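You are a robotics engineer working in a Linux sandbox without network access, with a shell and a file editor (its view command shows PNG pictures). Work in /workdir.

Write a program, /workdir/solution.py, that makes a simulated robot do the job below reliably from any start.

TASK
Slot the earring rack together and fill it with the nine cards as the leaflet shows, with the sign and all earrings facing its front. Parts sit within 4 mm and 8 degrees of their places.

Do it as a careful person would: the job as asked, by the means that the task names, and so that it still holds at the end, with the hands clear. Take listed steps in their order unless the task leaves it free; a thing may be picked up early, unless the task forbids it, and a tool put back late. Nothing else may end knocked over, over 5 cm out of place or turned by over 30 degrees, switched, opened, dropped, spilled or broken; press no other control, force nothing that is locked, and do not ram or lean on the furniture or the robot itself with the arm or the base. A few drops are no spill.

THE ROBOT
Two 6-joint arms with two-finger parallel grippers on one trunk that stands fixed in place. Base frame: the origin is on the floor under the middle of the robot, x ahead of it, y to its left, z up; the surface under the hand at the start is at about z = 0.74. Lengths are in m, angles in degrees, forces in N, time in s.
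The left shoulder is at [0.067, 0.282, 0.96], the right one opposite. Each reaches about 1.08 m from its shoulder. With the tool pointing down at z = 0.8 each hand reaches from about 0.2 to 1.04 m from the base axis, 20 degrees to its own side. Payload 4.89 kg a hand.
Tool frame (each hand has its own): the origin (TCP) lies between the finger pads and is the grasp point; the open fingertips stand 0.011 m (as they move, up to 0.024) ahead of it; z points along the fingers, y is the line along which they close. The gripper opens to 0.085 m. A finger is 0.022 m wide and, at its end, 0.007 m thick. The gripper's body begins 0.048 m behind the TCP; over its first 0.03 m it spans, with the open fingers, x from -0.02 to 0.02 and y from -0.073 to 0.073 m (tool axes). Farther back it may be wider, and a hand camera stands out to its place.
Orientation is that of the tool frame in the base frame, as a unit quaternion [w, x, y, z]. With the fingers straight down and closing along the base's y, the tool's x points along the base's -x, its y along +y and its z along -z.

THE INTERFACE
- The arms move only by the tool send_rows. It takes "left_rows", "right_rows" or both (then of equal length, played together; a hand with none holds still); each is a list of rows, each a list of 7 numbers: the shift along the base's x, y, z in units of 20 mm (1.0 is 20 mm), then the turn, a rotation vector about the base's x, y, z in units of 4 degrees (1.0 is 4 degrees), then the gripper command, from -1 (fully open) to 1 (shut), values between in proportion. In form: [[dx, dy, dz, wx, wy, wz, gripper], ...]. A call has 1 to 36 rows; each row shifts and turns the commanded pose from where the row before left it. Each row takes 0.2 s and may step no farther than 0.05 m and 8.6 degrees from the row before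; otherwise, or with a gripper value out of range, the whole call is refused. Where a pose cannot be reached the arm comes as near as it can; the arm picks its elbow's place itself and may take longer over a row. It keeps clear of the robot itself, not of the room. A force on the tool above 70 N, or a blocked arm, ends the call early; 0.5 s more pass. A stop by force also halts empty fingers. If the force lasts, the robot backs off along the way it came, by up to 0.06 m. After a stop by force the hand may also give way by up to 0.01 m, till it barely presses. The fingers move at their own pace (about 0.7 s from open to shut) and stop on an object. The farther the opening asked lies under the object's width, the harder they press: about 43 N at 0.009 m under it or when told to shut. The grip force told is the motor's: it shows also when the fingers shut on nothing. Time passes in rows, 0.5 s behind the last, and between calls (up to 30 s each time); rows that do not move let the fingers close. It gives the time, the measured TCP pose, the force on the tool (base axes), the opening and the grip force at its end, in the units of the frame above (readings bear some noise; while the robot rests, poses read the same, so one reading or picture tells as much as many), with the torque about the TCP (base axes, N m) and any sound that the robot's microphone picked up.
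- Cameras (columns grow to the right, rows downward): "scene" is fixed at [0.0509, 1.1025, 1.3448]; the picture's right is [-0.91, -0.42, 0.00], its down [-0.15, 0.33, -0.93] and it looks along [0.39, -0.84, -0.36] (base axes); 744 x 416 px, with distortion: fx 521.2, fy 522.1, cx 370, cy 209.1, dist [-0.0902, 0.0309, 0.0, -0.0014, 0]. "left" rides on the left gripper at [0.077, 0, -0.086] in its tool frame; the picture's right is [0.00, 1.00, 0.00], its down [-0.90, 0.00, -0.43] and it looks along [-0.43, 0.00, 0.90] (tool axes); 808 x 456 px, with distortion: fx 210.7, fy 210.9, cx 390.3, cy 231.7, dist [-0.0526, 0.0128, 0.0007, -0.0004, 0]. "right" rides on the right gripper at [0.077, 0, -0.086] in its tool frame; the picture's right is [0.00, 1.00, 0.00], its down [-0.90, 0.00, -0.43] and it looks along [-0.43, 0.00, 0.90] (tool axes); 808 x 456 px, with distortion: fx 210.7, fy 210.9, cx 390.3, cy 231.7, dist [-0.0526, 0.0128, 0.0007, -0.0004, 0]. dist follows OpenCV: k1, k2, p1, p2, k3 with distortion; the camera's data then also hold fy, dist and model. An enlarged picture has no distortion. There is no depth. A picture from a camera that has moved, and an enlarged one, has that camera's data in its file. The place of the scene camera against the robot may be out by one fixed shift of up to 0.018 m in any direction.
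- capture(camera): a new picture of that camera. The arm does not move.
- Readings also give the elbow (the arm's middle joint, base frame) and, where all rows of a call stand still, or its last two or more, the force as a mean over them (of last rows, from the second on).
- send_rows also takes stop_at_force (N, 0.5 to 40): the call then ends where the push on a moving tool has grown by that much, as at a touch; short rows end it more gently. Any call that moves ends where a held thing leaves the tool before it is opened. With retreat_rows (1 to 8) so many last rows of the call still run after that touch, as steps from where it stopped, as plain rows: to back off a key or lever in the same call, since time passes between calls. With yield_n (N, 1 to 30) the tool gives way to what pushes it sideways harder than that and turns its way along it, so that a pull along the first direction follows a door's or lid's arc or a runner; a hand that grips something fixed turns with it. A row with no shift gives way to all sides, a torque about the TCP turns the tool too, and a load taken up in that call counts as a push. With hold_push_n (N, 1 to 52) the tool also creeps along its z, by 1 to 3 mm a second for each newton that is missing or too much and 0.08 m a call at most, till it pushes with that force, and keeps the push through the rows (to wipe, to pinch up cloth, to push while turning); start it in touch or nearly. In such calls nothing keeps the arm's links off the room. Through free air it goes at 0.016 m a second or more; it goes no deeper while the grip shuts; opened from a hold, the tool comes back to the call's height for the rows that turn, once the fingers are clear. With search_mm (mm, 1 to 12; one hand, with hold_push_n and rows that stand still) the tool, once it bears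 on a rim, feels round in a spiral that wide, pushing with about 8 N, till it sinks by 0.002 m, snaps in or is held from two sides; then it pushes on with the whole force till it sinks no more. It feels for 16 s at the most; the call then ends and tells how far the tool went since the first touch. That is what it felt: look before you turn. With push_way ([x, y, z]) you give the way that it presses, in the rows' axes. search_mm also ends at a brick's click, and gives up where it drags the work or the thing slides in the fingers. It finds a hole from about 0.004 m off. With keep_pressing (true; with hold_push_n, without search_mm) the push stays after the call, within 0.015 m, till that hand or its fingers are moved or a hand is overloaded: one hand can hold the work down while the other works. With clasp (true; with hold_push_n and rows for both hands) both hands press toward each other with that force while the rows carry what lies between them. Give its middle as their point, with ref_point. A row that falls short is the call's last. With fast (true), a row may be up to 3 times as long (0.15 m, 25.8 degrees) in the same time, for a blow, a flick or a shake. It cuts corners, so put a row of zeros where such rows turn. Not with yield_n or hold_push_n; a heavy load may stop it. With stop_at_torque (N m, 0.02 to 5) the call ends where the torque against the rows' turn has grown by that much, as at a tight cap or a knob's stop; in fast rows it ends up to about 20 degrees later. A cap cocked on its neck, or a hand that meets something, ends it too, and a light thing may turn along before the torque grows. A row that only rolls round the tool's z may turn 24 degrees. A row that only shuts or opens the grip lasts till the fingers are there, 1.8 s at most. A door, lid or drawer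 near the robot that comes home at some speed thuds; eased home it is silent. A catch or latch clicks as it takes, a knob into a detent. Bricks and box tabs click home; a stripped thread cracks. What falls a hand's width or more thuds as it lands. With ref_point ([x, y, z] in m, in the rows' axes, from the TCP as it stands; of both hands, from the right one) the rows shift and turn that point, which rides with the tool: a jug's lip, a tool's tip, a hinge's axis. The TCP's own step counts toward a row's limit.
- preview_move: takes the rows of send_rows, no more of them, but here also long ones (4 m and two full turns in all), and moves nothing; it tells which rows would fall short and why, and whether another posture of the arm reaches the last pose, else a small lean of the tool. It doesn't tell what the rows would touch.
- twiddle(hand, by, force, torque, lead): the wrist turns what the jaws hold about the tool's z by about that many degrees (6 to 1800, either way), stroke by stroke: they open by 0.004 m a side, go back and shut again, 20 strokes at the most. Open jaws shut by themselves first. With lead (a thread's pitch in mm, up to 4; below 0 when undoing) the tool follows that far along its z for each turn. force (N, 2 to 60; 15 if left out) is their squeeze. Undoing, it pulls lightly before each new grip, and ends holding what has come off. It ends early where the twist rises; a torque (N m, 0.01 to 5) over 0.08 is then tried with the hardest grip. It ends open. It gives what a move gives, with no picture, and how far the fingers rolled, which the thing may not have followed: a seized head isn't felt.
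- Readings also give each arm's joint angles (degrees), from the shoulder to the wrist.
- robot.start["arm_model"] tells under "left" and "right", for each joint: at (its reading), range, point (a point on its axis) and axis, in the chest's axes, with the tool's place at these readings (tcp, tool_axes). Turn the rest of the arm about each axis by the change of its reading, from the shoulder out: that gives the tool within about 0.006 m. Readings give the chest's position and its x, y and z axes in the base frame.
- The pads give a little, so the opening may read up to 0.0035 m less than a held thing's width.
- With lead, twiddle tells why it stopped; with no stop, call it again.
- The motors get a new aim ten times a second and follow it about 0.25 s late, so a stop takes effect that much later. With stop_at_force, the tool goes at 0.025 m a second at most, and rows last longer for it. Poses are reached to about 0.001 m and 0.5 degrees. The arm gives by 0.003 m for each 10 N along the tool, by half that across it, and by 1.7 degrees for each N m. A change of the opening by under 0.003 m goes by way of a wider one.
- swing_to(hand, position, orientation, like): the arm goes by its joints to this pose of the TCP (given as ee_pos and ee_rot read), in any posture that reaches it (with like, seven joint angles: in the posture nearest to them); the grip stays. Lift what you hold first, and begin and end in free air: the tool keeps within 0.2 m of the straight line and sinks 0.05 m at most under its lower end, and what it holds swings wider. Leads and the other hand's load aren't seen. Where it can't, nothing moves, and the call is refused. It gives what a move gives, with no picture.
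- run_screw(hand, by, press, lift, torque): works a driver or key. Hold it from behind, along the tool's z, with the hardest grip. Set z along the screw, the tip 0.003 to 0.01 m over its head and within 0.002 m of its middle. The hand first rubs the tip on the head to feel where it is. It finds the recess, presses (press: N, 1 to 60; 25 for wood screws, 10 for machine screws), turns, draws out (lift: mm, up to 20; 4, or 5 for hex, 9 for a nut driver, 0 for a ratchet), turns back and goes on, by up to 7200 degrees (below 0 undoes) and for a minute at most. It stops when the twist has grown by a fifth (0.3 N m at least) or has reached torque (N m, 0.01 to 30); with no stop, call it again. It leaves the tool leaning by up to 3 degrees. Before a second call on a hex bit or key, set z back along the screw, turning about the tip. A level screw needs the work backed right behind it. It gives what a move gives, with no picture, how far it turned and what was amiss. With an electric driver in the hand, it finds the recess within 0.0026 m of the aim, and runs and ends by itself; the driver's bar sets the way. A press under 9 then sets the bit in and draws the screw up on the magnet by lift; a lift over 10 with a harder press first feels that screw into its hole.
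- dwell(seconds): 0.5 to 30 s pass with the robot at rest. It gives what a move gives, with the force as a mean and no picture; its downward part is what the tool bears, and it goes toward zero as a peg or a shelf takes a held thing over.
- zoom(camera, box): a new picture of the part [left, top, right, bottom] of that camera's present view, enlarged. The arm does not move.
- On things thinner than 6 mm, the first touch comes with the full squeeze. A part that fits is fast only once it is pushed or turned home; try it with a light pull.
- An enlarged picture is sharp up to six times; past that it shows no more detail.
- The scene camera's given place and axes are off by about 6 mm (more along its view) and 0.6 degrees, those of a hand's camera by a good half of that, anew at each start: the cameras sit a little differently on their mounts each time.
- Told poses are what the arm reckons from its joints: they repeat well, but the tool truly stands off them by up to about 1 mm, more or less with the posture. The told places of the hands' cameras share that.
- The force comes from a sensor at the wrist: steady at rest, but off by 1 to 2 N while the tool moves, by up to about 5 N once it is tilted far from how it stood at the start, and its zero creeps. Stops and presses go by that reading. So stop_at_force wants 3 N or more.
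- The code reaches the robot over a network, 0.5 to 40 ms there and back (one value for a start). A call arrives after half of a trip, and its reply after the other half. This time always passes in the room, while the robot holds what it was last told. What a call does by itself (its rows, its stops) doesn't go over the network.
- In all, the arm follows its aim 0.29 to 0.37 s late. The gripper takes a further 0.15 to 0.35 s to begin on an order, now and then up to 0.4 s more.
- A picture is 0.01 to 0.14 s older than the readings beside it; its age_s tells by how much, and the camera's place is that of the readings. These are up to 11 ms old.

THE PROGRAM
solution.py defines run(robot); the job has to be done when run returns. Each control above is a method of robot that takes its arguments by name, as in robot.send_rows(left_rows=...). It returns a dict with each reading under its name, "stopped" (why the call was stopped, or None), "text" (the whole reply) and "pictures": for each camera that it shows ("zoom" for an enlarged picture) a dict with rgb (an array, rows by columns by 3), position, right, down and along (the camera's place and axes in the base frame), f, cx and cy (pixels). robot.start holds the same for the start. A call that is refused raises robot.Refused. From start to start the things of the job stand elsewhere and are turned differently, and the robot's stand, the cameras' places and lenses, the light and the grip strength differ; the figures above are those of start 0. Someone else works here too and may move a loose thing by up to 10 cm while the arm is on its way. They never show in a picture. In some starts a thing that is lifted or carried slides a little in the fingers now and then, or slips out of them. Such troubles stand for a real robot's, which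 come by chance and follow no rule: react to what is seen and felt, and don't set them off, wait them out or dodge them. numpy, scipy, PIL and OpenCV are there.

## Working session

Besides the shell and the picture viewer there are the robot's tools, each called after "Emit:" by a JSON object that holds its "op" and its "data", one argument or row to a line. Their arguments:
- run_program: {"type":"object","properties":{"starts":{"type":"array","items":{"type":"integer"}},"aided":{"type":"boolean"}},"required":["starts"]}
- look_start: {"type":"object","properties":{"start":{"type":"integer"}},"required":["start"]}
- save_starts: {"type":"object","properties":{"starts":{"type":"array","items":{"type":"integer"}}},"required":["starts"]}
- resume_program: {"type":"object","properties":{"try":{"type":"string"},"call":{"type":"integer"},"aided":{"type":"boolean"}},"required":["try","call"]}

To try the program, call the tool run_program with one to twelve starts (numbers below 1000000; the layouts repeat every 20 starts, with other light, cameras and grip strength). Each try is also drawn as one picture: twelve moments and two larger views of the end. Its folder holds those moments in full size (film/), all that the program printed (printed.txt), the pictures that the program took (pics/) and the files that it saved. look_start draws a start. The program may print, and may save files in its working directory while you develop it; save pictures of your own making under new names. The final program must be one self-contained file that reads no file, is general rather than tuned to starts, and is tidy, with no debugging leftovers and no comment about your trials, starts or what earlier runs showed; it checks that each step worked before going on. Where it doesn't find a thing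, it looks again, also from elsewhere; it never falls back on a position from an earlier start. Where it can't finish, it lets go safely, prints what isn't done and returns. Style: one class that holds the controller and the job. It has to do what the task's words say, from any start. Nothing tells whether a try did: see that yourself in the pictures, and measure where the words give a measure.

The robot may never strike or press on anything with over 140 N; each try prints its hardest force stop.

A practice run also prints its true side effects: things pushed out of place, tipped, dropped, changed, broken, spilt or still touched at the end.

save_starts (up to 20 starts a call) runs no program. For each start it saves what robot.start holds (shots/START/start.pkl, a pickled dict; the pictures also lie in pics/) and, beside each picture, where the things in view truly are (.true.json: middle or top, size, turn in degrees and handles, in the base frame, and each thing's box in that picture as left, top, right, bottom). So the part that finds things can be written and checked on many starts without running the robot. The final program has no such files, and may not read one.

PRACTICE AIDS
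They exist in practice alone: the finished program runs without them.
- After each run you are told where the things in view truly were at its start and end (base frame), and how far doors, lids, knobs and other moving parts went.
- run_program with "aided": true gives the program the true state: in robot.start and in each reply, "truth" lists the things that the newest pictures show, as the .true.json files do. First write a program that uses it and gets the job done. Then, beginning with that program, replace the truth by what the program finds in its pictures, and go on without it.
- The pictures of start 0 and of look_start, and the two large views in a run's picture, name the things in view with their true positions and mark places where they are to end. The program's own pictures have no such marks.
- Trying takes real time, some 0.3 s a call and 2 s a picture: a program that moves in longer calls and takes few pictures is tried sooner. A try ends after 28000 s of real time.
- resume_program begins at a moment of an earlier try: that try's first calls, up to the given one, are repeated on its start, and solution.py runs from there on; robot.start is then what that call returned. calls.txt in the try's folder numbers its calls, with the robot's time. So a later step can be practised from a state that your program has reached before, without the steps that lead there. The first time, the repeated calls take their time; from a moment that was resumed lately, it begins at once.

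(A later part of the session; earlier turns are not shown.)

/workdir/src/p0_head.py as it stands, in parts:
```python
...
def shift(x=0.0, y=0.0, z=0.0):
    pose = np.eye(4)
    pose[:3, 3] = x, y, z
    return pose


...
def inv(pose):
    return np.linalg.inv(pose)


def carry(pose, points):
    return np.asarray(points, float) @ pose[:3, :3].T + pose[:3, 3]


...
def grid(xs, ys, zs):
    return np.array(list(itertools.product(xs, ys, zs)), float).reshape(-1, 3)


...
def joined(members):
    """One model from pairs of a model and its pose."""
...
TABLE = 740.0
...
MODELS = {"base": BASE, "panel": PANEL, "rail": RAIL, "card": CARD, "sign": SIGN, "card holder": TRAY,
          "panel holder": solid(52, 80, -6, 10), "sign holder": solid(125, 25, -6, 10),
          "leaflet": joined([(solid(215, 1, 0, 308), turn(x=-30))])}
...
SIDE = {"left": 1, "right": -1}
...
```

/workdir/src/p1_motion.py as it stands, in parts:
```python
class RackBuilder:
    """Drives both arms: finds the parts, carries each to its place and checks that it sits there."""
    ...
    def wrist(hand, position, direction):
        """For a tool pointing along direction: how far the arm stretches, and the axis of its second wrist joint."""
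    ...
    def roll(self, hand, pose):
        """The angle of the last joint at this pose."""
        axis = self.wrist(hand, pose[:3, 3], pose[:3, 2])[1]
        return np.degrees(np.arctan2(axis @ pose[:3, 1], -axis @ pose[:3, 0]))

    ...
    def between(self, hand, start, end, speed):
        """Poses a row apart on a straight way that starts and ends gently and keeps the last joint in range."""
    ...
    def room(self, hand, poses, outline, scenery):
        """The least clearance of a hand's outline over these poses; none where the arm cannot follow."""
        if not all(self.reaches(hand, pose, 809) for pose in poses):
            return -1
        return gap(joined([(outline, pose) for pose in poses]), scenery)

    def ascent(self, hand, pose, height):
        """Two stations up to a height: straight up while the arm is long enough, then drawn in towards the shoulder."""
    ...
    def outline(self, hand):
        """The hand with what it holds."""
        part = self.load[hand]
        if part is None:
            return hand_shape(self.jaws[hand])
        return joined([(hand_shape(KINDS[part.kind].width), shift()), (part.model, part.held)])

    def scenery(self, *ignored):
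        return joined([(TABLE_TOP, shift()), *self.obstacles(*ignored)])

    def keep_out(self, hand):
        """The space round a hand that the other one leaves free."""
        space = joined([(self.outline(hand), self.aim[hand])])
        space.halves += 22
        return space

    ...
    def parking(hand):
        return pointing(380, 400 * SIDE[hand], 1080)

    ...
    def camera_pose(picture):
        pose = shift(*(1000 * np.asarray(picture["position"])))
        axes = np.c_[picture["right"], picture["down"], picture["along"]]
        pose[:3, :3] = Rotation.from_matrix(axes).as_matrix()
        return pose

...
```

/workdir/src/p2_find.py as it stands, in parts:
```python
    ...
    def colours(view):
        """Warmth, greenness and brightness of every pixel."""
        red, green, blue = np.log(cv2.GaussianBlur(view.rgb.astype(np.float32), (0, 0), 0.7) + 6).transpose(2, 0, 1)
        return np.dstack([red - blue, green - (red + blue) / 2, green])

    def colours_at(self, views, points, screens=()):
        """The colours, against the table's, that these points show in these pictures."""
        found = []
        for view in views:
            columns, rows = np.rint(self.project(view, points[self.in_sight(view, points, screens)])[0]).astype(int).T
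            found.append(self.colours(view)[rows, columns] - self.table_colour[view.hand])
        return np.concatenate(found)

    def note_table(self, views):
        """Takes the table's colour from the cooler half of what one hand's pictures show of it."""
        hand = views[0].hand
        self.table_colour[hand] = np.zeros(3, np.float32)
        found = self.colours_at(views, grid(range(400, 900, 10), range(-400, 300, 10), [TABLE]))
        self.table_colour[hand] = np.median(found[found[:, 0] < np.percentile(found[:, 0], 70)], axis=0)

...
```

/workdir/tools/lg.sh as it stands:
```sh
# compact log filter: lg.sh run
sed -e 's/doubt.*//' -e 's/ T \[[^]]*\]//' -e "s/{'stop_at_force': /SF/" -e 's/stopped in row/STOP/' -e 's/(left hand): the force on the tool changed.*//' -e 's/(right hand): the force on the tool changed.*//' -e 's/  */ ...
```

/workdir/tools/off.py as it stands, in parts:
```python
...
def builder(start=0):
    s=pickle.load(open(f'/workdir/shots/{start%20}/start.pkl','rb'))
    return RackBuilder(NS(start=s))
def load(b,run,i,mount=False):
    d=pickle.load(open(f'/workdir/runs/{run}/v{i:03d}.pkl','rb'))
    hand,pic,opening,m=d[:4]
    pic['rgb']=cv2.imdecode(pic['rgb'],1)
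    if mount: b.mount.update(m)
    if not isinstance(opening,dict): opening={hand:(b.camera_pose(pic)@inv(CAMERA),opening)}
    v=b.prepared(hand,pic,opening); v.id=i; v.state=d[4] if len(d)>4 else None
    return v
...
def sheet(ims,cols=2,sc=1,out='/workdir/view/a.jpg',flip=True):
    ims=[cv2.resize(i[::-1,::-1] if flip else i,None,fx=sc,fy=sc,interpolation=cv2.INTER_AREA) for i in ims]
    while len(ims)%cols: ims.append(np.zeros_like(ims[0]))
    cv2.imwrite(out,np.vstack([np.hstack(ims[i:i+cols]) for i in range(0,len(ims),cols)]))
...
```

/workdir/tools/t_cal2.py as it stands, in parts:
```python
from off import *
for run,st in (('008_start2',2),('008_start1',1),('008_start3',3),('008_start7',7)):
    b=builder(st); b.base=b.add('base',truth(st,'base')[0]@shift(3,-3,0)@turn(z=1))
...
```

```bash
cd /workdir/tools && for s in 7 8 9 10; do echo "== $s"; sh lg.sh 009_start$s | tail -32 | grep -v '~~~' | cut -c1-200 | grep -v '^ self\|^ raise'; done
```

```text
== 7
[61 t163] held [0.22 1.06 0.82] 0
[62 t165] TRUTH stepped side panel [647. -73. 846.] 10.0 0
[63 t165] fit second_view v [25] m0.68 moved [-0.13 0.1 0.59 -0.01 -0.03 0.04] 
[63 t165] fit <genexpr> v [25] m0.56 moved [0.22 -0.05 -0.08 0.09 -0.21 0.11] 
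[63 t165] fit <genexpr> v [25] m0.56 moved [0.22 -0.05 -0.08 0.09 -0.21 0.11] 
[63 t165] VERIFY panel 0.56 [0.22 -0.05 -0.08 0.09 -0.21 0.11]
[63 t165] PLAN panel [1001.66 92.24 745.42] right tip [0. -6. 33.] z [0. 0.71 -0.71] x [-0. -0.71 -0.71] seat [85. 0. 0.]
[63 t165] SETBACK the left hand has no free way
[63 t165] PLAN panel [1001.66 92.24 745.42] right tip [0. -6. 33.] z [0. 0.71 -0.71] x [-0. -0.71 -0.71] seat [85. 0. 0.]
[63 t165] SETBACK the left hand has no free way
[63 t165] PLAN panel [1001.66 92.24 745.42] right tip [0. -6. 33.] z [0. 0.71 -0.71] x [-0. -0.71 -0.71] seat [85. 0. 0.]
[63 t165] SETBACK the left hand has no free way
[63 t165] Traceback (most recent call last):
 File "solution.py", line 1101, in run
 b.run()
 File "solution.py", line 1027, in run
 File "solution.py", line 911, in pick
 File "solution.py", line 442, in travel
 File "solution.py", line 451, in park
 File "solution.py", line 443, in travel
<run_path>.Setback: the left hand has no free way

== 8
[86 t215] VERIFY panel 0.89 [0.13 0.16 0.21 -0.01 -0.07 -0.02]
[86 t215] PLAN rail [717.49 -365.18 739.86] right tip [0. 0. 7.] z [0. 0. -1.] x [-1. 0. -0.] seat [0. -48. 25.]
[88 t220] fit refit v [33] m0.79 moved [0.06 -0.31 0.83 0. -0.01 -0.05] 
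[89 t223] play r 12 SF7} err [0.12 1.47 -0.74 0.65 0.04 0.34] F [0.1 0.4 0.7] w42.4 
[91 t227] play r 6 err [-0.05 1.25 -0.94 0.65 0.04 0.34] F [-0.1 0.3 -0.5] w22.1 
[91 t227] held [-1.1 0.01 0.46] 0
[91 t227] SETBACK the left hand has no free way
[91 t227] SETBACK the left hand has no free way
[91 t227] SETBACK the left hand has no free way
[91 t227] Traceback (most recent call last):
 File "solution.py", line 1101, in run
 b.run()
 File "solution.py", line 1028, in run
 File "solution.py", line 978, in place
 File "solution.py", line 442, in travel
 File "solution.py", line 451, in park
 File "solution.py", line 443, in travel
<run_path>.Setback: the left hand has no free way

[92 t230] held [-1.19 0.12 0.46] 0
[94 t231] play r 4 err [-0.14 1.14 -0.84 0.65 0.04 0.34] F [0.1 0.3 -0.7] w22.1 
[94 t231] held [-1.19 0.12 0.56] 0
== 9
[16 t41] fit search v [1, 2, 3] m0.27 moved [0.18 9.71 0. -0. 0. 0.84] 
[16 t41] fit search v [1, 2, 3] m0.63 moved [-1.27 2.02 0.02 0. 0. -0.9 ] 
[16 t41] fit search v [1, 2, 3] m0.26 moved [3.17 3.92 0.01 -0. 0. 1.74] 
[16 t41] fit search v [1, 2, 3] m0.64 moved [-0.46 -1.56 0.43 0.01 0.01 0.83] 
[16 t41] fit search v [1, 2, 3] m0.21 moved [4.26 -8.02 0.03 0. 0. -0.8 ] 
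[16 t41] fit search v [1, 2, 3] m0.69 moved [2.51 -0.18 -0.06 -0. 0.01 -0.9 ] 
[16 t41] fit search v [1, 2, 3] m0.36 moved [-6.17 3.65 -0. 0. -0. -1.06] 
[16 t41] fit search v [1, 2, 3] m0.63 moved [-1.19 -2.01 -0.29 0. -0.01 -1.15] 
[16 t41] fit search v [1, 2, 3] m0.39 moved [-5.63 -2.92 0.03 -0. -0. -1.22] 
[27 t74] Traceback (most recent call last):
 File "solution.py", line 1101, in run
 b.run()
 File "solution.py", line 1019, in run
 File "solution.py", line 773, in take_stock
 File "solution.py", line 1091, in calibrate
 super().calibrate(hand); self.note('CAL', hand, to_six(self.mount[hand]), to_six(self.base.pose))
 File "solution.py", line 808, in calibrate
 if len(views) < 6 and self.vantage(hand, self.base.pose[:3, 3], SIDE[hand] * yaw, tilt, 320):
 File "solution.py", line 746, in vantage
 File "solution.py", line 443, in travel
<run_path>.Setback: the left hand has no free way

== 10
[65 t167] fit refit v [26] m0.77 moved [-0.03 -0.74 0.46 0. -0. 0.14] 
[66 t170] play l 12 SF7} err [-0.39 0. 0.14 -0.26 -0.39 -0.13] F [0.3 0.1 -0.1] w29.9 
[68 t174] play l 6 err [-0.26 -0.08 0.83 -0.23 -0.28 -0.13] F [0.5 0.1 -1.7] w8.8 
[68 t174] held [0.31 1.94 0.22] 0
[69 t179] held [0.26 2.02 0.22] 0
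[70 t186] play l 33 err [-0.69 -0.47 0.52 -0.2 -0.18 -0.1 ] F [0.5 -0.1 -1.4] w8.8 
[70 t186] held [0.68 1.4 -0.55] 0
[71 t190] play r 20 err [-34.07 -82.5 -30.27 1.76 7.44 13.4 ] F [1. 0.7 -0.3] w85.2 STOP 14 (right hand): the arm was blocked (forearm on something outside); the commanded pose is now the measured one
[71 t190] held [0.76 1.39 -0.45] 0
[71 t190] SETBACK the right hand was stopped: STOP 14 (right hand): the arm was blocked (forearm on something outside); the commanded pose is now the measured one
[71 t190] Traceback (most recent call last):
 File "solution.py", line 1101, in run
 b.run()
 File "solution.py", line 1028, in run
 File "solution.py", line 979, in place
 watched = self.post_watch(OTHER[hand])
 File "solution.py", line 939, in post_watch
 File "solution.py", line 439, in travel
 return self.go(hand, *stations)
 File "solution.py", line 373, in go
<run_path>.Setback: the right hand was stopped: STOP 14 (right hand): the arm was blocked (forearm on something outside); the commanded pose is now the measured one

[72 t192] play l 4 err [-0.47 -0.84 0.67 -0.09 -0.17 -0.11] F [0.6 -0.3 -1.7] w8.8 
[72 t192] held [0.39 1.57 -0.35] 0
[74 t194] held [0.19 1.46 -0.34] 0
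```

View /workdir/runs/009_start6/film.png

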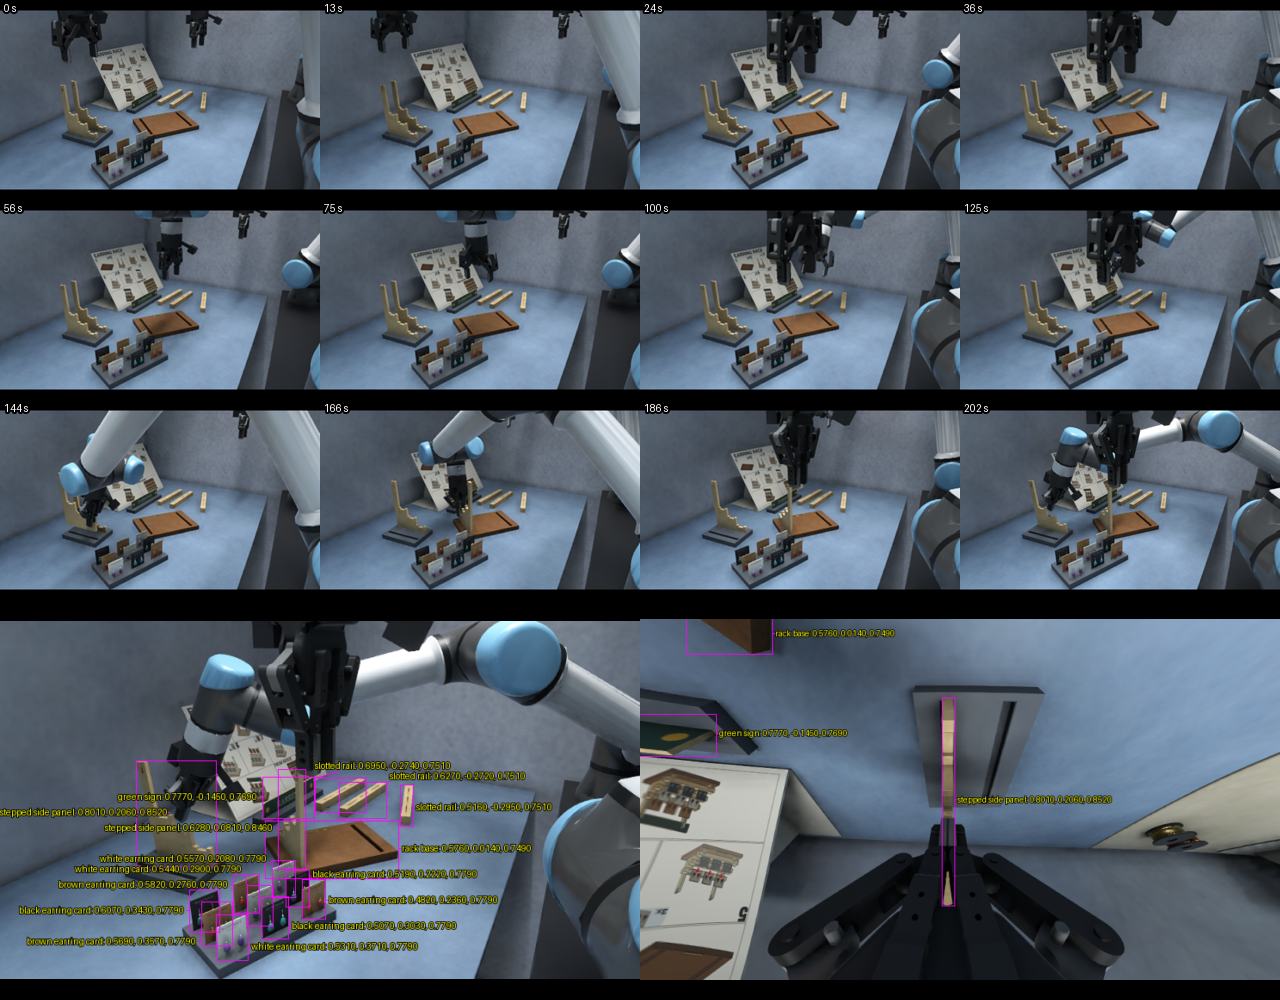

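View /workdir/runs/009_start10/film.png

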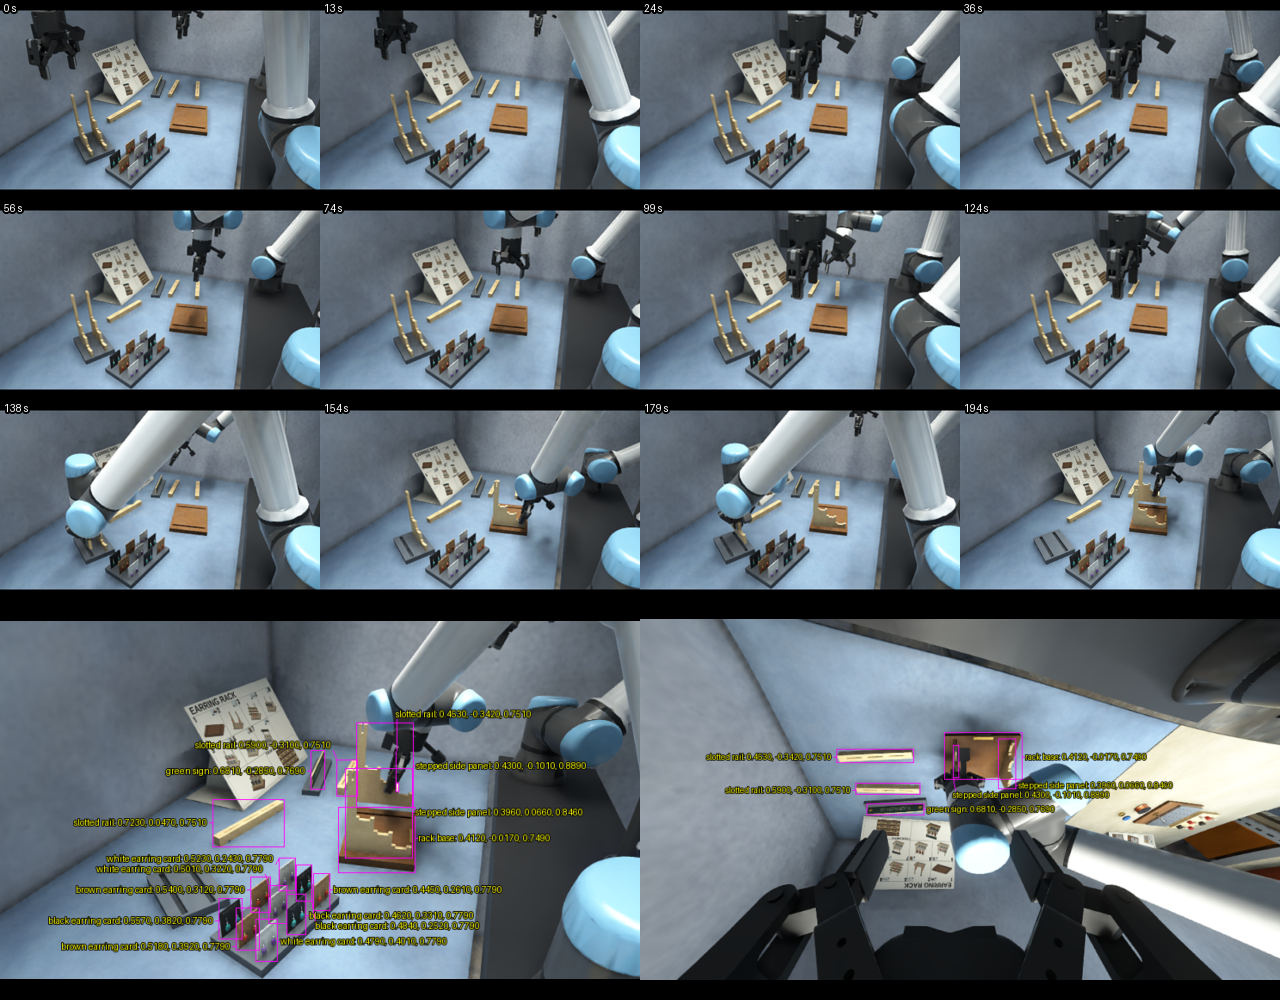

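```bash
cd /workdir && ls runs/009_start6 runs/009_start6/film; tail -12 runs/009_start6/calls.txt | cut -c1-300; cat tools/off.py; python3 -c "
import pickle
s=pickle.load(open('shots/0/start.pkl','rb'))
import pprint
print(s.keys()); pprint.pprint(s['arm_model']['right'])"
```

```text
runs/009_start6:
calls.txt
film
film.png
fits.pkl
log.txt
pics
printed.txt
solution.py
v001.pkl
v002.pkl
v003.pkl
v004.pkl
v005.pkl
v006.pkl
v007.pkl
v008.pkl
v009.pkl
v010.pkl
v011.pkl
v012.pkl
v013.pkl
v014.pkl
v015.pkl
v016.pkl
v017.pkl
v018.pkl
v019.pkl
v020.pkl
v021.pkl
v022.pkl
v023.pkl
v024.pkl
v025.pkl
v026.pkl
v027.pkl
v028.pkl

runs/009_start6/film:
00_0s.png
01_13s.png
02_24s.png
03_36s.png
04_56s.png
05_75s.png
06_100s.png
07_125s.png
08_144s.png
09_166s.png
10_186s.png
11_202s.png
67 176.0 s zoom
68 184.4 s send_rows
69 185.9 s send_rows
70 192.0 s send_rows
71 192.1 s zoom
72 195.5 s send_rows
73 196.3 s send_rows
74 198.6 s send_rows
75 200.1 s send_rows
76 200.1 s zoom
77 201.6 s send_rows
78 201.7 s zoom
import glob,pickle,json,sys,re,time
import numpy as np, cv2
src=''.join(open(f).read() for f in sorted(glob.glob('/workdir/src/p*.py')))
exec(compile(src,'core','exec'))
np.set_printoptions(precision=2,suppress=True,linewidth=170)
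from types import SimpleNamespace as NS
def builder(start=0):
    s=pickle.load(open(f'/workdir/shots/{start%20}/start.pkl','rb'))
    return RackBuilder(NS(start=s))
def load(b,run,i,mount=False):
    d=pickle.load(open(f'/workdir/runs/{run}/v{i:03d}.pkl','rb'))
    hand,pic,opening,m=d[:4]
    pic['rgb']=cv2.imdecode(pic['rgb'],1)
    if mount: b.mount.update(m)
    if not isinstance(opening,dict): opening={hand:(b.camera_pose(pic)@inv(CAMERA),opening)}
    v=b.prepared(hand,pic,opening); v.id=i; v.state=d[4] if len(d)>4 else None
    return v
def truth(i,name):
    T={}
    for c in ('scene','left','right'):
        for t in json.load(open(f'/workdir/shots/{i%20}/pics/000_{c}.true.json'))['things']:
            T[(t['name'],tuple(t['centre']))]=t
    out=[]
    for t in T.values():
        if name in t['name']:
            z=746 if 'base' in name else t['foot_top_z'][0]*1000
            out.append(shift(t['centre'][0]*1000,t['centre'][1]*1000,z)@turn(z=t['yaw']))
    return out
def draw(b,v,items,im=None,screens=(),step=2.0):
    im=v.rgb[:,:,::-1].copy() if im is None else im
    for k,(model,pose) in enumerate(items):
        ends=carry(pose,model.edges[:,:2]); eye=b.eye(v)[:3,3]
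        facing=np.einsum("ikj,ij->ik", model.edges[:, 2:] @ pose[:3, :3].T, unit(eye - ends.mean(axis=1)))
        P=np.concatenate([np.linspace(a,c,max(3,int(np.linalg.norm(a-c)/step))) for a,c in ends[facing.max(1)>0.02]])
        P=P[b.in_sight(v,P,[*items,*screens])]
        for u in b.project(v,P)[0]:
            cv2.circle(im,(int(u[0]*16),int(u[1]*16)),10,[(0,0,255),(0,255,0),(255,0,255),(0,255,255)][k%4],-1,cv2.LINE_AA,4)
    return im
def sheet(ims,cols=2,sc=1,out='/workdir/view/a.jpg',flip=True):
    ims=[cv2.resize(i[::-1,::-1] if flip else i,None,fx=sc,fy=sc,interpolation=cv2.INTER_AREA) for i in ims]
    while len(ims)%cols: ims.append(np.zeros_like(ims[0]))
    cv2.imwrite(out,np.vstack([np.hstack(ims[i:i+cols]) for i in range(0,len(ims),cols)]))
def fits(run):
    F=pickle.load(open(f'/workdir/runs/{run}/fits.pkl','rb'))
    return [NS(who=w,ids=i,model=NS(**m),before=p,after=q,screens=[(NS(**a),c) for a,c in s],spread=sp,search=se,frame=fr) for w,i,m,p,q,s,sp,se,fr in F]
def overlay(b,run,i,F,step=2.0,raw=False):
    v=load(b,run,i,True); im=v.rgb[:,:,::-1].copy()
    if not raw:
        for k,f in enumerate([f for f in F if i in f.ids and len(f.ids)<3]):
            if f.who=='second_view':
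                if f.after is not None: v.told=f.before@inv(f.after)@v.told
                continue
            ends=carry(f.after,f.model.edges[:,:2]); eye=b.eye(v)[:3,3]
            facing=np.einsum("ikj,ij->ik", f.model.edges[:, 2:] @ f.after[:3, :3].T, unit(eye - ends.mean(axis=1)))
            P=np.concatenate([np.linspace(a,c,max(3,int(np.linalg.norm(a-c)/step))) for a,c in ends[facing.max(1)>0.02]])
            P=P[b.in_sight(v,P,[(f.model,f.after),*f.screens])]
            for u in b.project(v,P)[0]:
                cv2.circle(im,(int(u[0]*16),int(u[1]*16)),10,[(0,0,255),(0,255,0),(255,0,255),(0,255,255)][k%4],-1,cv2.LINE_AA,4)
    return im
dict_keys(['stopped', 'text', 'time', 'left_ee_pos', 'left_ee_rot', 'left_ft_force', 'left_wrist_torque', 'left_gripper_width', 'left_grasp_force', 'left_joint angles', 'left_elbow', 'right_ee_pos', 'right_ee_rot', 'right_ft_force', 'right_wrist_torque', 'right_gripper_width', 'right_grasp_force', 'right_joint angles', 'right_elbow', 'chest position', 'chest axes', 'pictures', 'arm_model'])
{'at': [1.29, 7.43, 0.0, 105.77, 113.21, 90.01, 1.28],
 'axis': [[0.0, 0.0, 1.0],
          [-0.0224, 0.9997, 0.0],
          [0.0, 0.0, 0.0],
          [-0.0224, 0.9997, 0.0],
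          [0.0224, -0.9997, 0.0],
          [-0.9997, -0.0224, -0.0001],
          [0.0001, -0.0001, -1.0]],
 'point': [[0.06, -0.42, 0.0],
           [0.0569, -0.282, 0.0],
           [0.0569, -0.282, 0.0],
           [0.1148, -0.4118, 0.4214],
           [0.475, -0.4037, 0.267],
           [0.4721, -0.2767, 0.267],
           [0.5721, -0.2745, 0.167]],
 'range': [[-170.0, 170.0],
           [-95.0, 112.0],
           [0.0, 0.0],
           [2.0, 164.0],
           [-66.0, 273.0],
           [-170.0, 170.0],
           [-175.0, 175.0]],
 'slides': [False, False, False, False, False, False, False],
 'tcp': [0.5722, -0.2745, 0.025],
 'tool_axes': [[-1.0, 0.0, -0.0001],
               [0.0, 1.0, -0.0001],
               [0.0001, -0.0001, -1.0]]}
```

```bash
cd /workdir/tools && cat > /tmp/s.py <<'E'
import cv2,numpy as np
ims=[cv2.resize(cv2.imread(f'/workdir/shots/{i}/pics/000_scene.png'),None,fx=.5,fy=.5,interpolation=cv2.INTER_AREA) for i in range(20)]
for i,im in enumerate(ims): cv2.putText(im,str(i),(5,200),0,.7,(0,255,255),2)
cv2.imwrite('/workdir/view/a.jpg',np.vstack([np.hstack(ims[i:i+4]) for i in range(0,20,4)]))
E
python3 /tmp/s.py; ls ../shots
```

```text
0
1
10
11
12
13
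14
15
16
17
18
19
2
3
4
5
6
7
8
9
```

View /workdir/view/a.jpg

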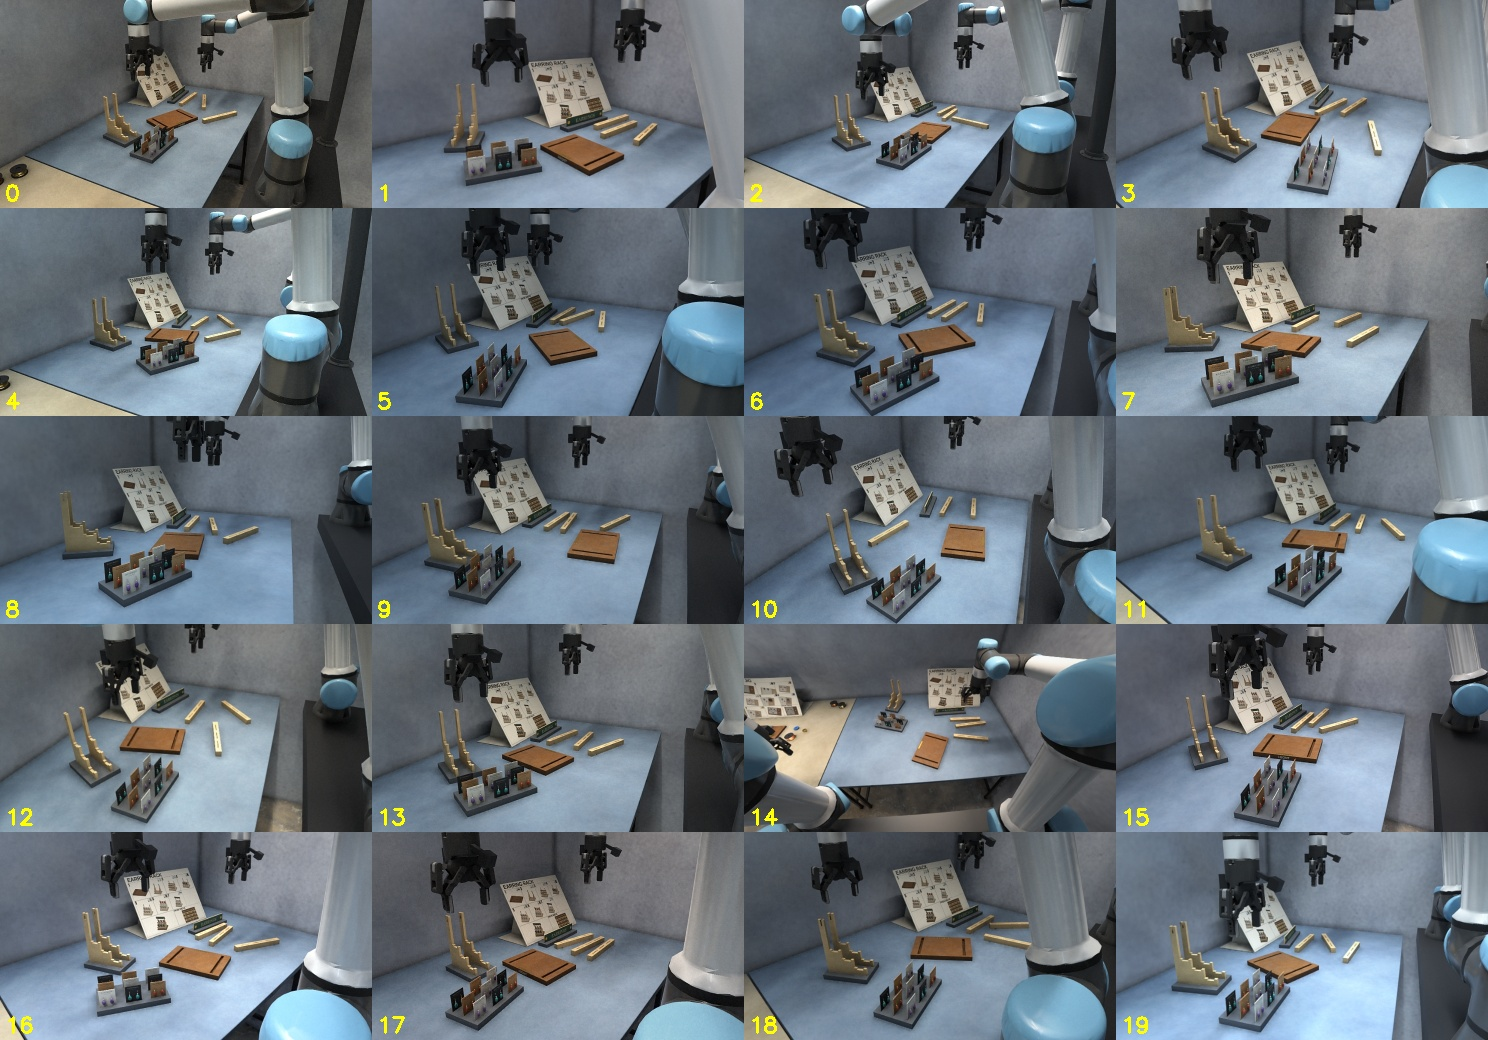

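```bash
cd /workdir/tools && cat > t_room.py <<'E'
from off import *
ims=[]
for i in range(20):
    s=pickle.load(open(f'/workdir/shots/{i}/start.pkl','rb'))
    tot=0;w=0
    xs=np.arange(1400,100,-4.);ys=np.arange(600,-1000,-4.)
    P=np.dstack([np.tile(xs[:,None],(1,len(ys))),np.tile(ys,(len(xs),1)),np.full((len(xs),len(ys)),740.)])
    p=s['pictures']['right']
    C=RackBuilder.camera_pose(p); Q=carry(inv(C),P.reshape(-1,3))
    K=np.array([[p['f'],0,p['cx']],[0,p['fy'],p['cy']],[0,0,1]])
    uv=cv2.projectPoints(Q,np.zeros(3),np.zeros(3),K,np.array(p['dist']))[0].reshape(len(xs),len(ys),2).astype(np.float32)
    uv[(Q[:,2]<0.25*np.linalg.norm(Q,axis=1)).reshape(len(xs),len(ys))]=-1
    im=cv2.remap(p['rgb'][:,:,::-1].copy(),uv,None,cv2.INTER_LINEAR)
    for y in (-600,-700,-800): cv2.line(im,(int((600-y)/4),0),(int((600-y)/4),400),(0,0,255),1)
    for x in (1000,1100,1200): cv2.line(im,(0,int((1400-x)/4)),(400,int((1400-x)/4)),(0,255,0),1)
    cv2.putText(im,str(i),(5,30),0,.8,(0,255,255),2); ims.append(im[:,110:])
sheet(ims,5,1,flip=False)
E
python3 t_room.py
```

```text
(no output)
```

View /workdir/view/a.jpg

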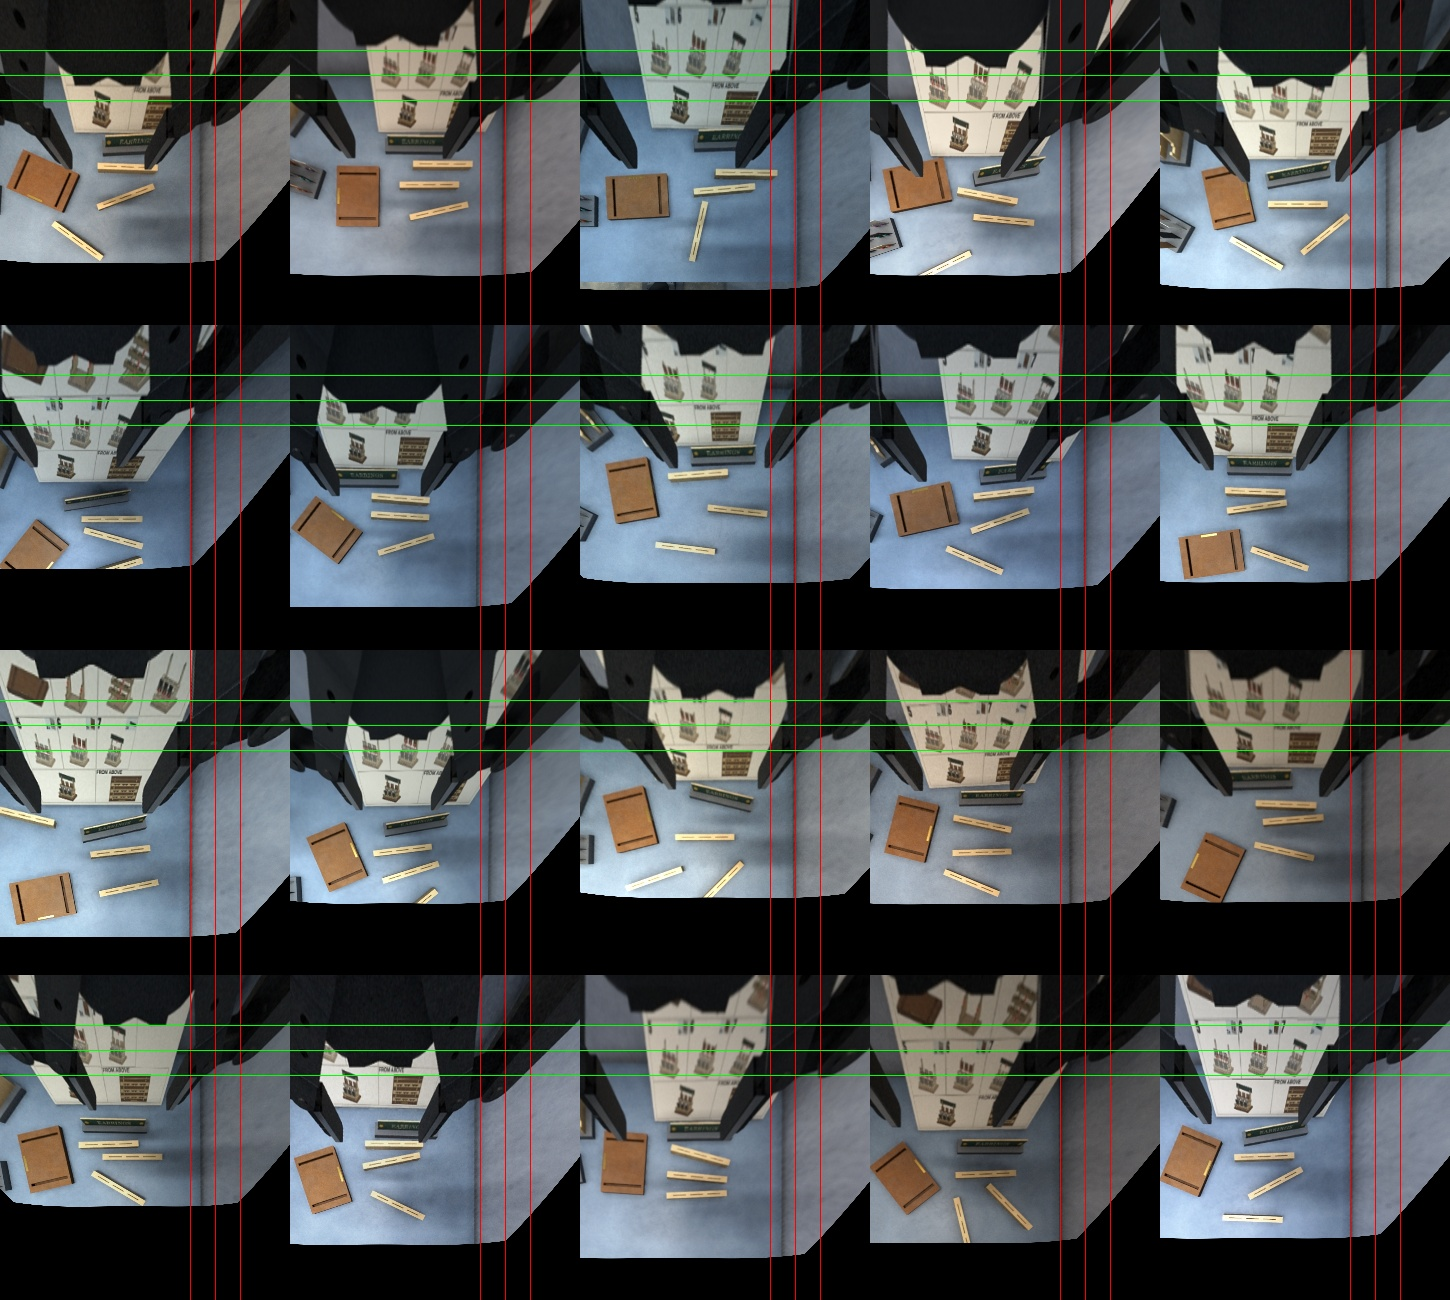

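```bash
cd /workdir/tools && cat >> off.py <<'E'
def restore(run,i=None):
    b=builder(int(run.split('start')[1]))
    i=i or len(glob.glob(f'/workdir/runs/{run}/v*.pkl'))
    v=load(b,run,i,True); st=v.state
    b.things=[NS(**t,model=MODELS[t['kind']]) for t in st['things']]
    for t in b.things: t.host=None if t.host is None else b.things[t.host]
    b.load={h:None if k is None else b.things[k] for h,k in st['load'].items()}
    b.base=b.things[0]; b.table_colour=st['table']; b.aim=dict(v.tools)
    return b,v
E
cat > t_way.py <<'E'
from off import *
for run in ('009_start7','009_start8','009_start9'):
    b,v=restore(run); print(run)
    for h in SIDE: print(h,b.aim[h][:3,3],b.aim[h][:3,2],'roll',round(b.roll(h,b.aim[h])),'span',round(b.wrist(h,b.aim[h][:3,3],b.aim[h][:3,2])[0]))
    hand='left'; b.jaws[hand]=20
    goal=b.parking(hand); sc=joined([(b.scenery(),shift()),(b.keep_out('right'),shift())]); start=b.aim[hand]
    for height in np.arange(min(start[2,3],goal[2,3])+20,1200,70):
        st=[start,*b.ascent(hand,start,height),*b.ascent(hand,goal,height)[::-1],goal]
        print(round(height),[ (round(b.room(hand,b.between(hand,a,c,22),b.outline(hand),sc),1)) if not np.allclose(a,c) else None for a,c in zip(st,st[1:])], [round(b.wrist(hand,p[:3,3],p[:3,2])[0]) for p in b.between(hand,st[2],st[3],120)])
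E
python3 t_way.py
```

```text
009_start7
left [ 656.81 -129.3   829.09] [-0.08  0.42 -0.91] roll -141 span 800
right [ 603.76 -330.49 1174.23] [ 0.21  0.45 -0.87] roll -82 span 561
849 [np.float64(13.5), np.float64(20.6), np.float64(-16.4), None, None] [795, 787, 775, 759, 739, 716, 691, 664, 635, 607, 578, 550, 523, 499, 477, 458, 442, 430, 421, 415, 411, 409, 409, 409, 409, 409]
919 [np.float64(13.5), np.float64(-0.5), np.float64(0.8), None, None] [799, 791, 780, 764, 745, 723, 699, 673, 645, 617, 589, 562, 536, 511, 489, 470, 453, 439, 429, 421, 416, 413, 411, 410, 410, 409]
989 [np.float64(13.5), np.float64(3.2), np.float64(17.4), None, None] [797, 790, 779, 764, 746, 725, 702, 677, 651, 624, 597, 571, 545, 521, 499, 479, 462, 448, 436, 427, 420, 416, 413, 411, 410, 409]
1059 [np.float64(13.5), np.float64(3.0), np.float64(30.0), None, None] [797, 791, 780, 766, 749, 729, 706, 683, 658, 632, 606, 580, 555, 531, 509, 489, 471, 456, 443, 433, 425, 419, 414, 412, 410, 409]
1129 [np.float64(13.5), np.float64(1.4), np.float64(30.0), None, np.float64(30.0)] [799, 793, 784, 771, 755, 737, 717, 696, 673, 650, 627, 604, 582, 561, 541, 524, 508, 495, 483, 474, 467, 462, 458, 455, 454, 453]
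1199 [np.float64(13.5), np.float64(-1.7), np.float64(30.0), None, np.float64(30.0)] [799, 794, 785, 773, 759, 743, 725, 706, 686, 666, 646, 627, 609, 592, 577, 564, 552, 542, 535, 529, 524, 521, 519, 518, 518]
009_start8
left [ 695.33 -149.8   860.31] [-0.34 -0.08 -0.94] roll 140 span 813
right [ 717.86 -364.51  816.9 ] [ 0.01  0.   -1.  ] roll -103 span 554
880 [None, np.float64(11.9), np.float64(-5.6), None, None] [798, 796, 792, 786, 779, 771, 761, 750, 738, 726, 712, 698, 684, 668, 653, 637, 621, 605, 589, 574, 558, 544, 529, 516, 503, 490, 479, 469, 459, 451, 443, 437, 431, 426, 422, 419, 416, 414, 412, 411, 410, 410, 410, 409]
950 [None, -1, np.float64(10.4), None, None] [799, 797, 793, 787, 781, 773, 764, 753, 742, 730, 718, 704, 690, 675, 661, 645, 630, 615, 599, 584, 569, 555, 540, 527, 514, 502, 490, 479, 469, 460, 452, 444, 438, 432, 427, 423, 420, 417, 414, 413, 411, 410, 410, 409]
1020 [None, -1, np.float64(30.0), None, None] [801, 799, 795, 789, 783, 775, 766, 756, 745, 733, 720, 707, 693, 678, 663, 648, 633, 618, 603, 588, 573, 558, 544, 530, 517, 505, 493, 482, 472, 463, 454, 446, 439, 433, 428, 423, 420, 416, 414, 412, 411, 410, 409]
1090 [None, -1, np.float64(30.0), None, np.float64(30.0)] [799, 797, 793, 788, 781, 773, 765, 755, 744, 732, 720, 707, 694, 680, 665, 651, 636, 621, 606, 592, 577, 563, 549, 536, 523, 511, 500, 489, 479, 470, 461, 454, 447, 441, 436, 431, 427, 424, 422, 420, 419, 419]
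1160 [None, -1, np.float64(30.0), None, np.float64(30.0)] [800, 798, 794, 790, 784, 777, 769, 760, 751, 740, 729, 718, 706, 694, 681, 668, 656, 643, 630, 618, 606, 594, 583, 572, 561, 552, 542, 534, 526, 519, 512, 506, 501, 496, 493, 489, 487, 485, 483, 482, 482]
009_start9
left [486.62  -6.95 959.87] [-0.   -0.09 -1.  ] roll 59 span 530
right [ 379.35 -400.69 1079.69] [-0.  0. -1.] roll -21 span 410
980 [np.float64(30.0), None, np.float64(30.0), None, None] [537, 533, 526, 517, 507, 495, 483, 471, 459, 448, 438, 430, 423, 417, 413, 411, 409, 409, 409, 409, 409, 409]
1050 [np.float64(30.0), None, np.float64(30.0), None, None] [574, 569, 562, 553, 542, 529, 516, 502, 489, 476, 464, 452, 443, 434, 427, 422, 417, 414, 412, 411, 410, 409]
1120 [np.float64(30.0), None, np.float64(30.0), None, np.float64(30.0)] [616, 612, 605, 595, 584, 572, 559, 545, 532, 518, 506, 494, 484, 475, 467, 461, 456, 452, 449, 447, 445, 445]
1190 [np.float64(30.0), None, np.float64(30.0), None, np.float64(30.0)] [664, 659, 653, 644, 634, 623, 611, 598, 586, 574, 563, 553, 543, 535, 528, 523, 518, 515, 512, 511, 510, 509]
```

```bash
cd /workdir/tools && cat > t_wall.py <<'E'
from off import *
import matplotlib; matplotlib.use('Agg'); import matplotlib.pyplot as plt
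runs=[f'009_start{s}' for s in (0,2,4,6,7,8,9,10,11,12,13,14)]+['008_start1','008_start3','008_start5']
fig,ax=plt.subplots(1,2,figsize=(14,9))
for k,run in enumerate(runs):
    b=builder(int(run.split('start')[1])); V=[load(b,run,i) for i in range(1,7)]
    for h in SIDE: b.note_table([v for v in V if v.hand==h])
    C={id(v):b.colours(v) for v in V}; b.colours=lambda v:C[id(v)]
    for a,(rng,line) in enumerate(((np.arange(-500,-850,-5),lambda t:grid(range(350,720,10),[t],[TABLE])),(np.arange(950,1400,5),lambda t:grid([t],range(0,400,10),[TABLE])))):
        prof=[]
        for t in rng:
            c=b.colours_at(V,line(t)); prof.append(np.median(c[:,2]) if len(c) else np.nan)
        ax[a].plot(rng,np.array(prof)+0.4*k); ax[a].text(rng[0],0.4*k,run[9:])
plt.tight_layout(); plt.savefig('/workdir/view/a.jpg',dpi=80)
E
python3 t_wall.py
```

```text
Traceback (most recent call last):
  File "/workdir/tools/t_wall.py", line 2, in <module>
    import matplotlib; matplotlib.use('Agg'); import matplotlib.pyplot as plt
    ^^^^^^^^^^^^^^^^^
ModuleNotFoundError: No module named 'matplotlib'
```

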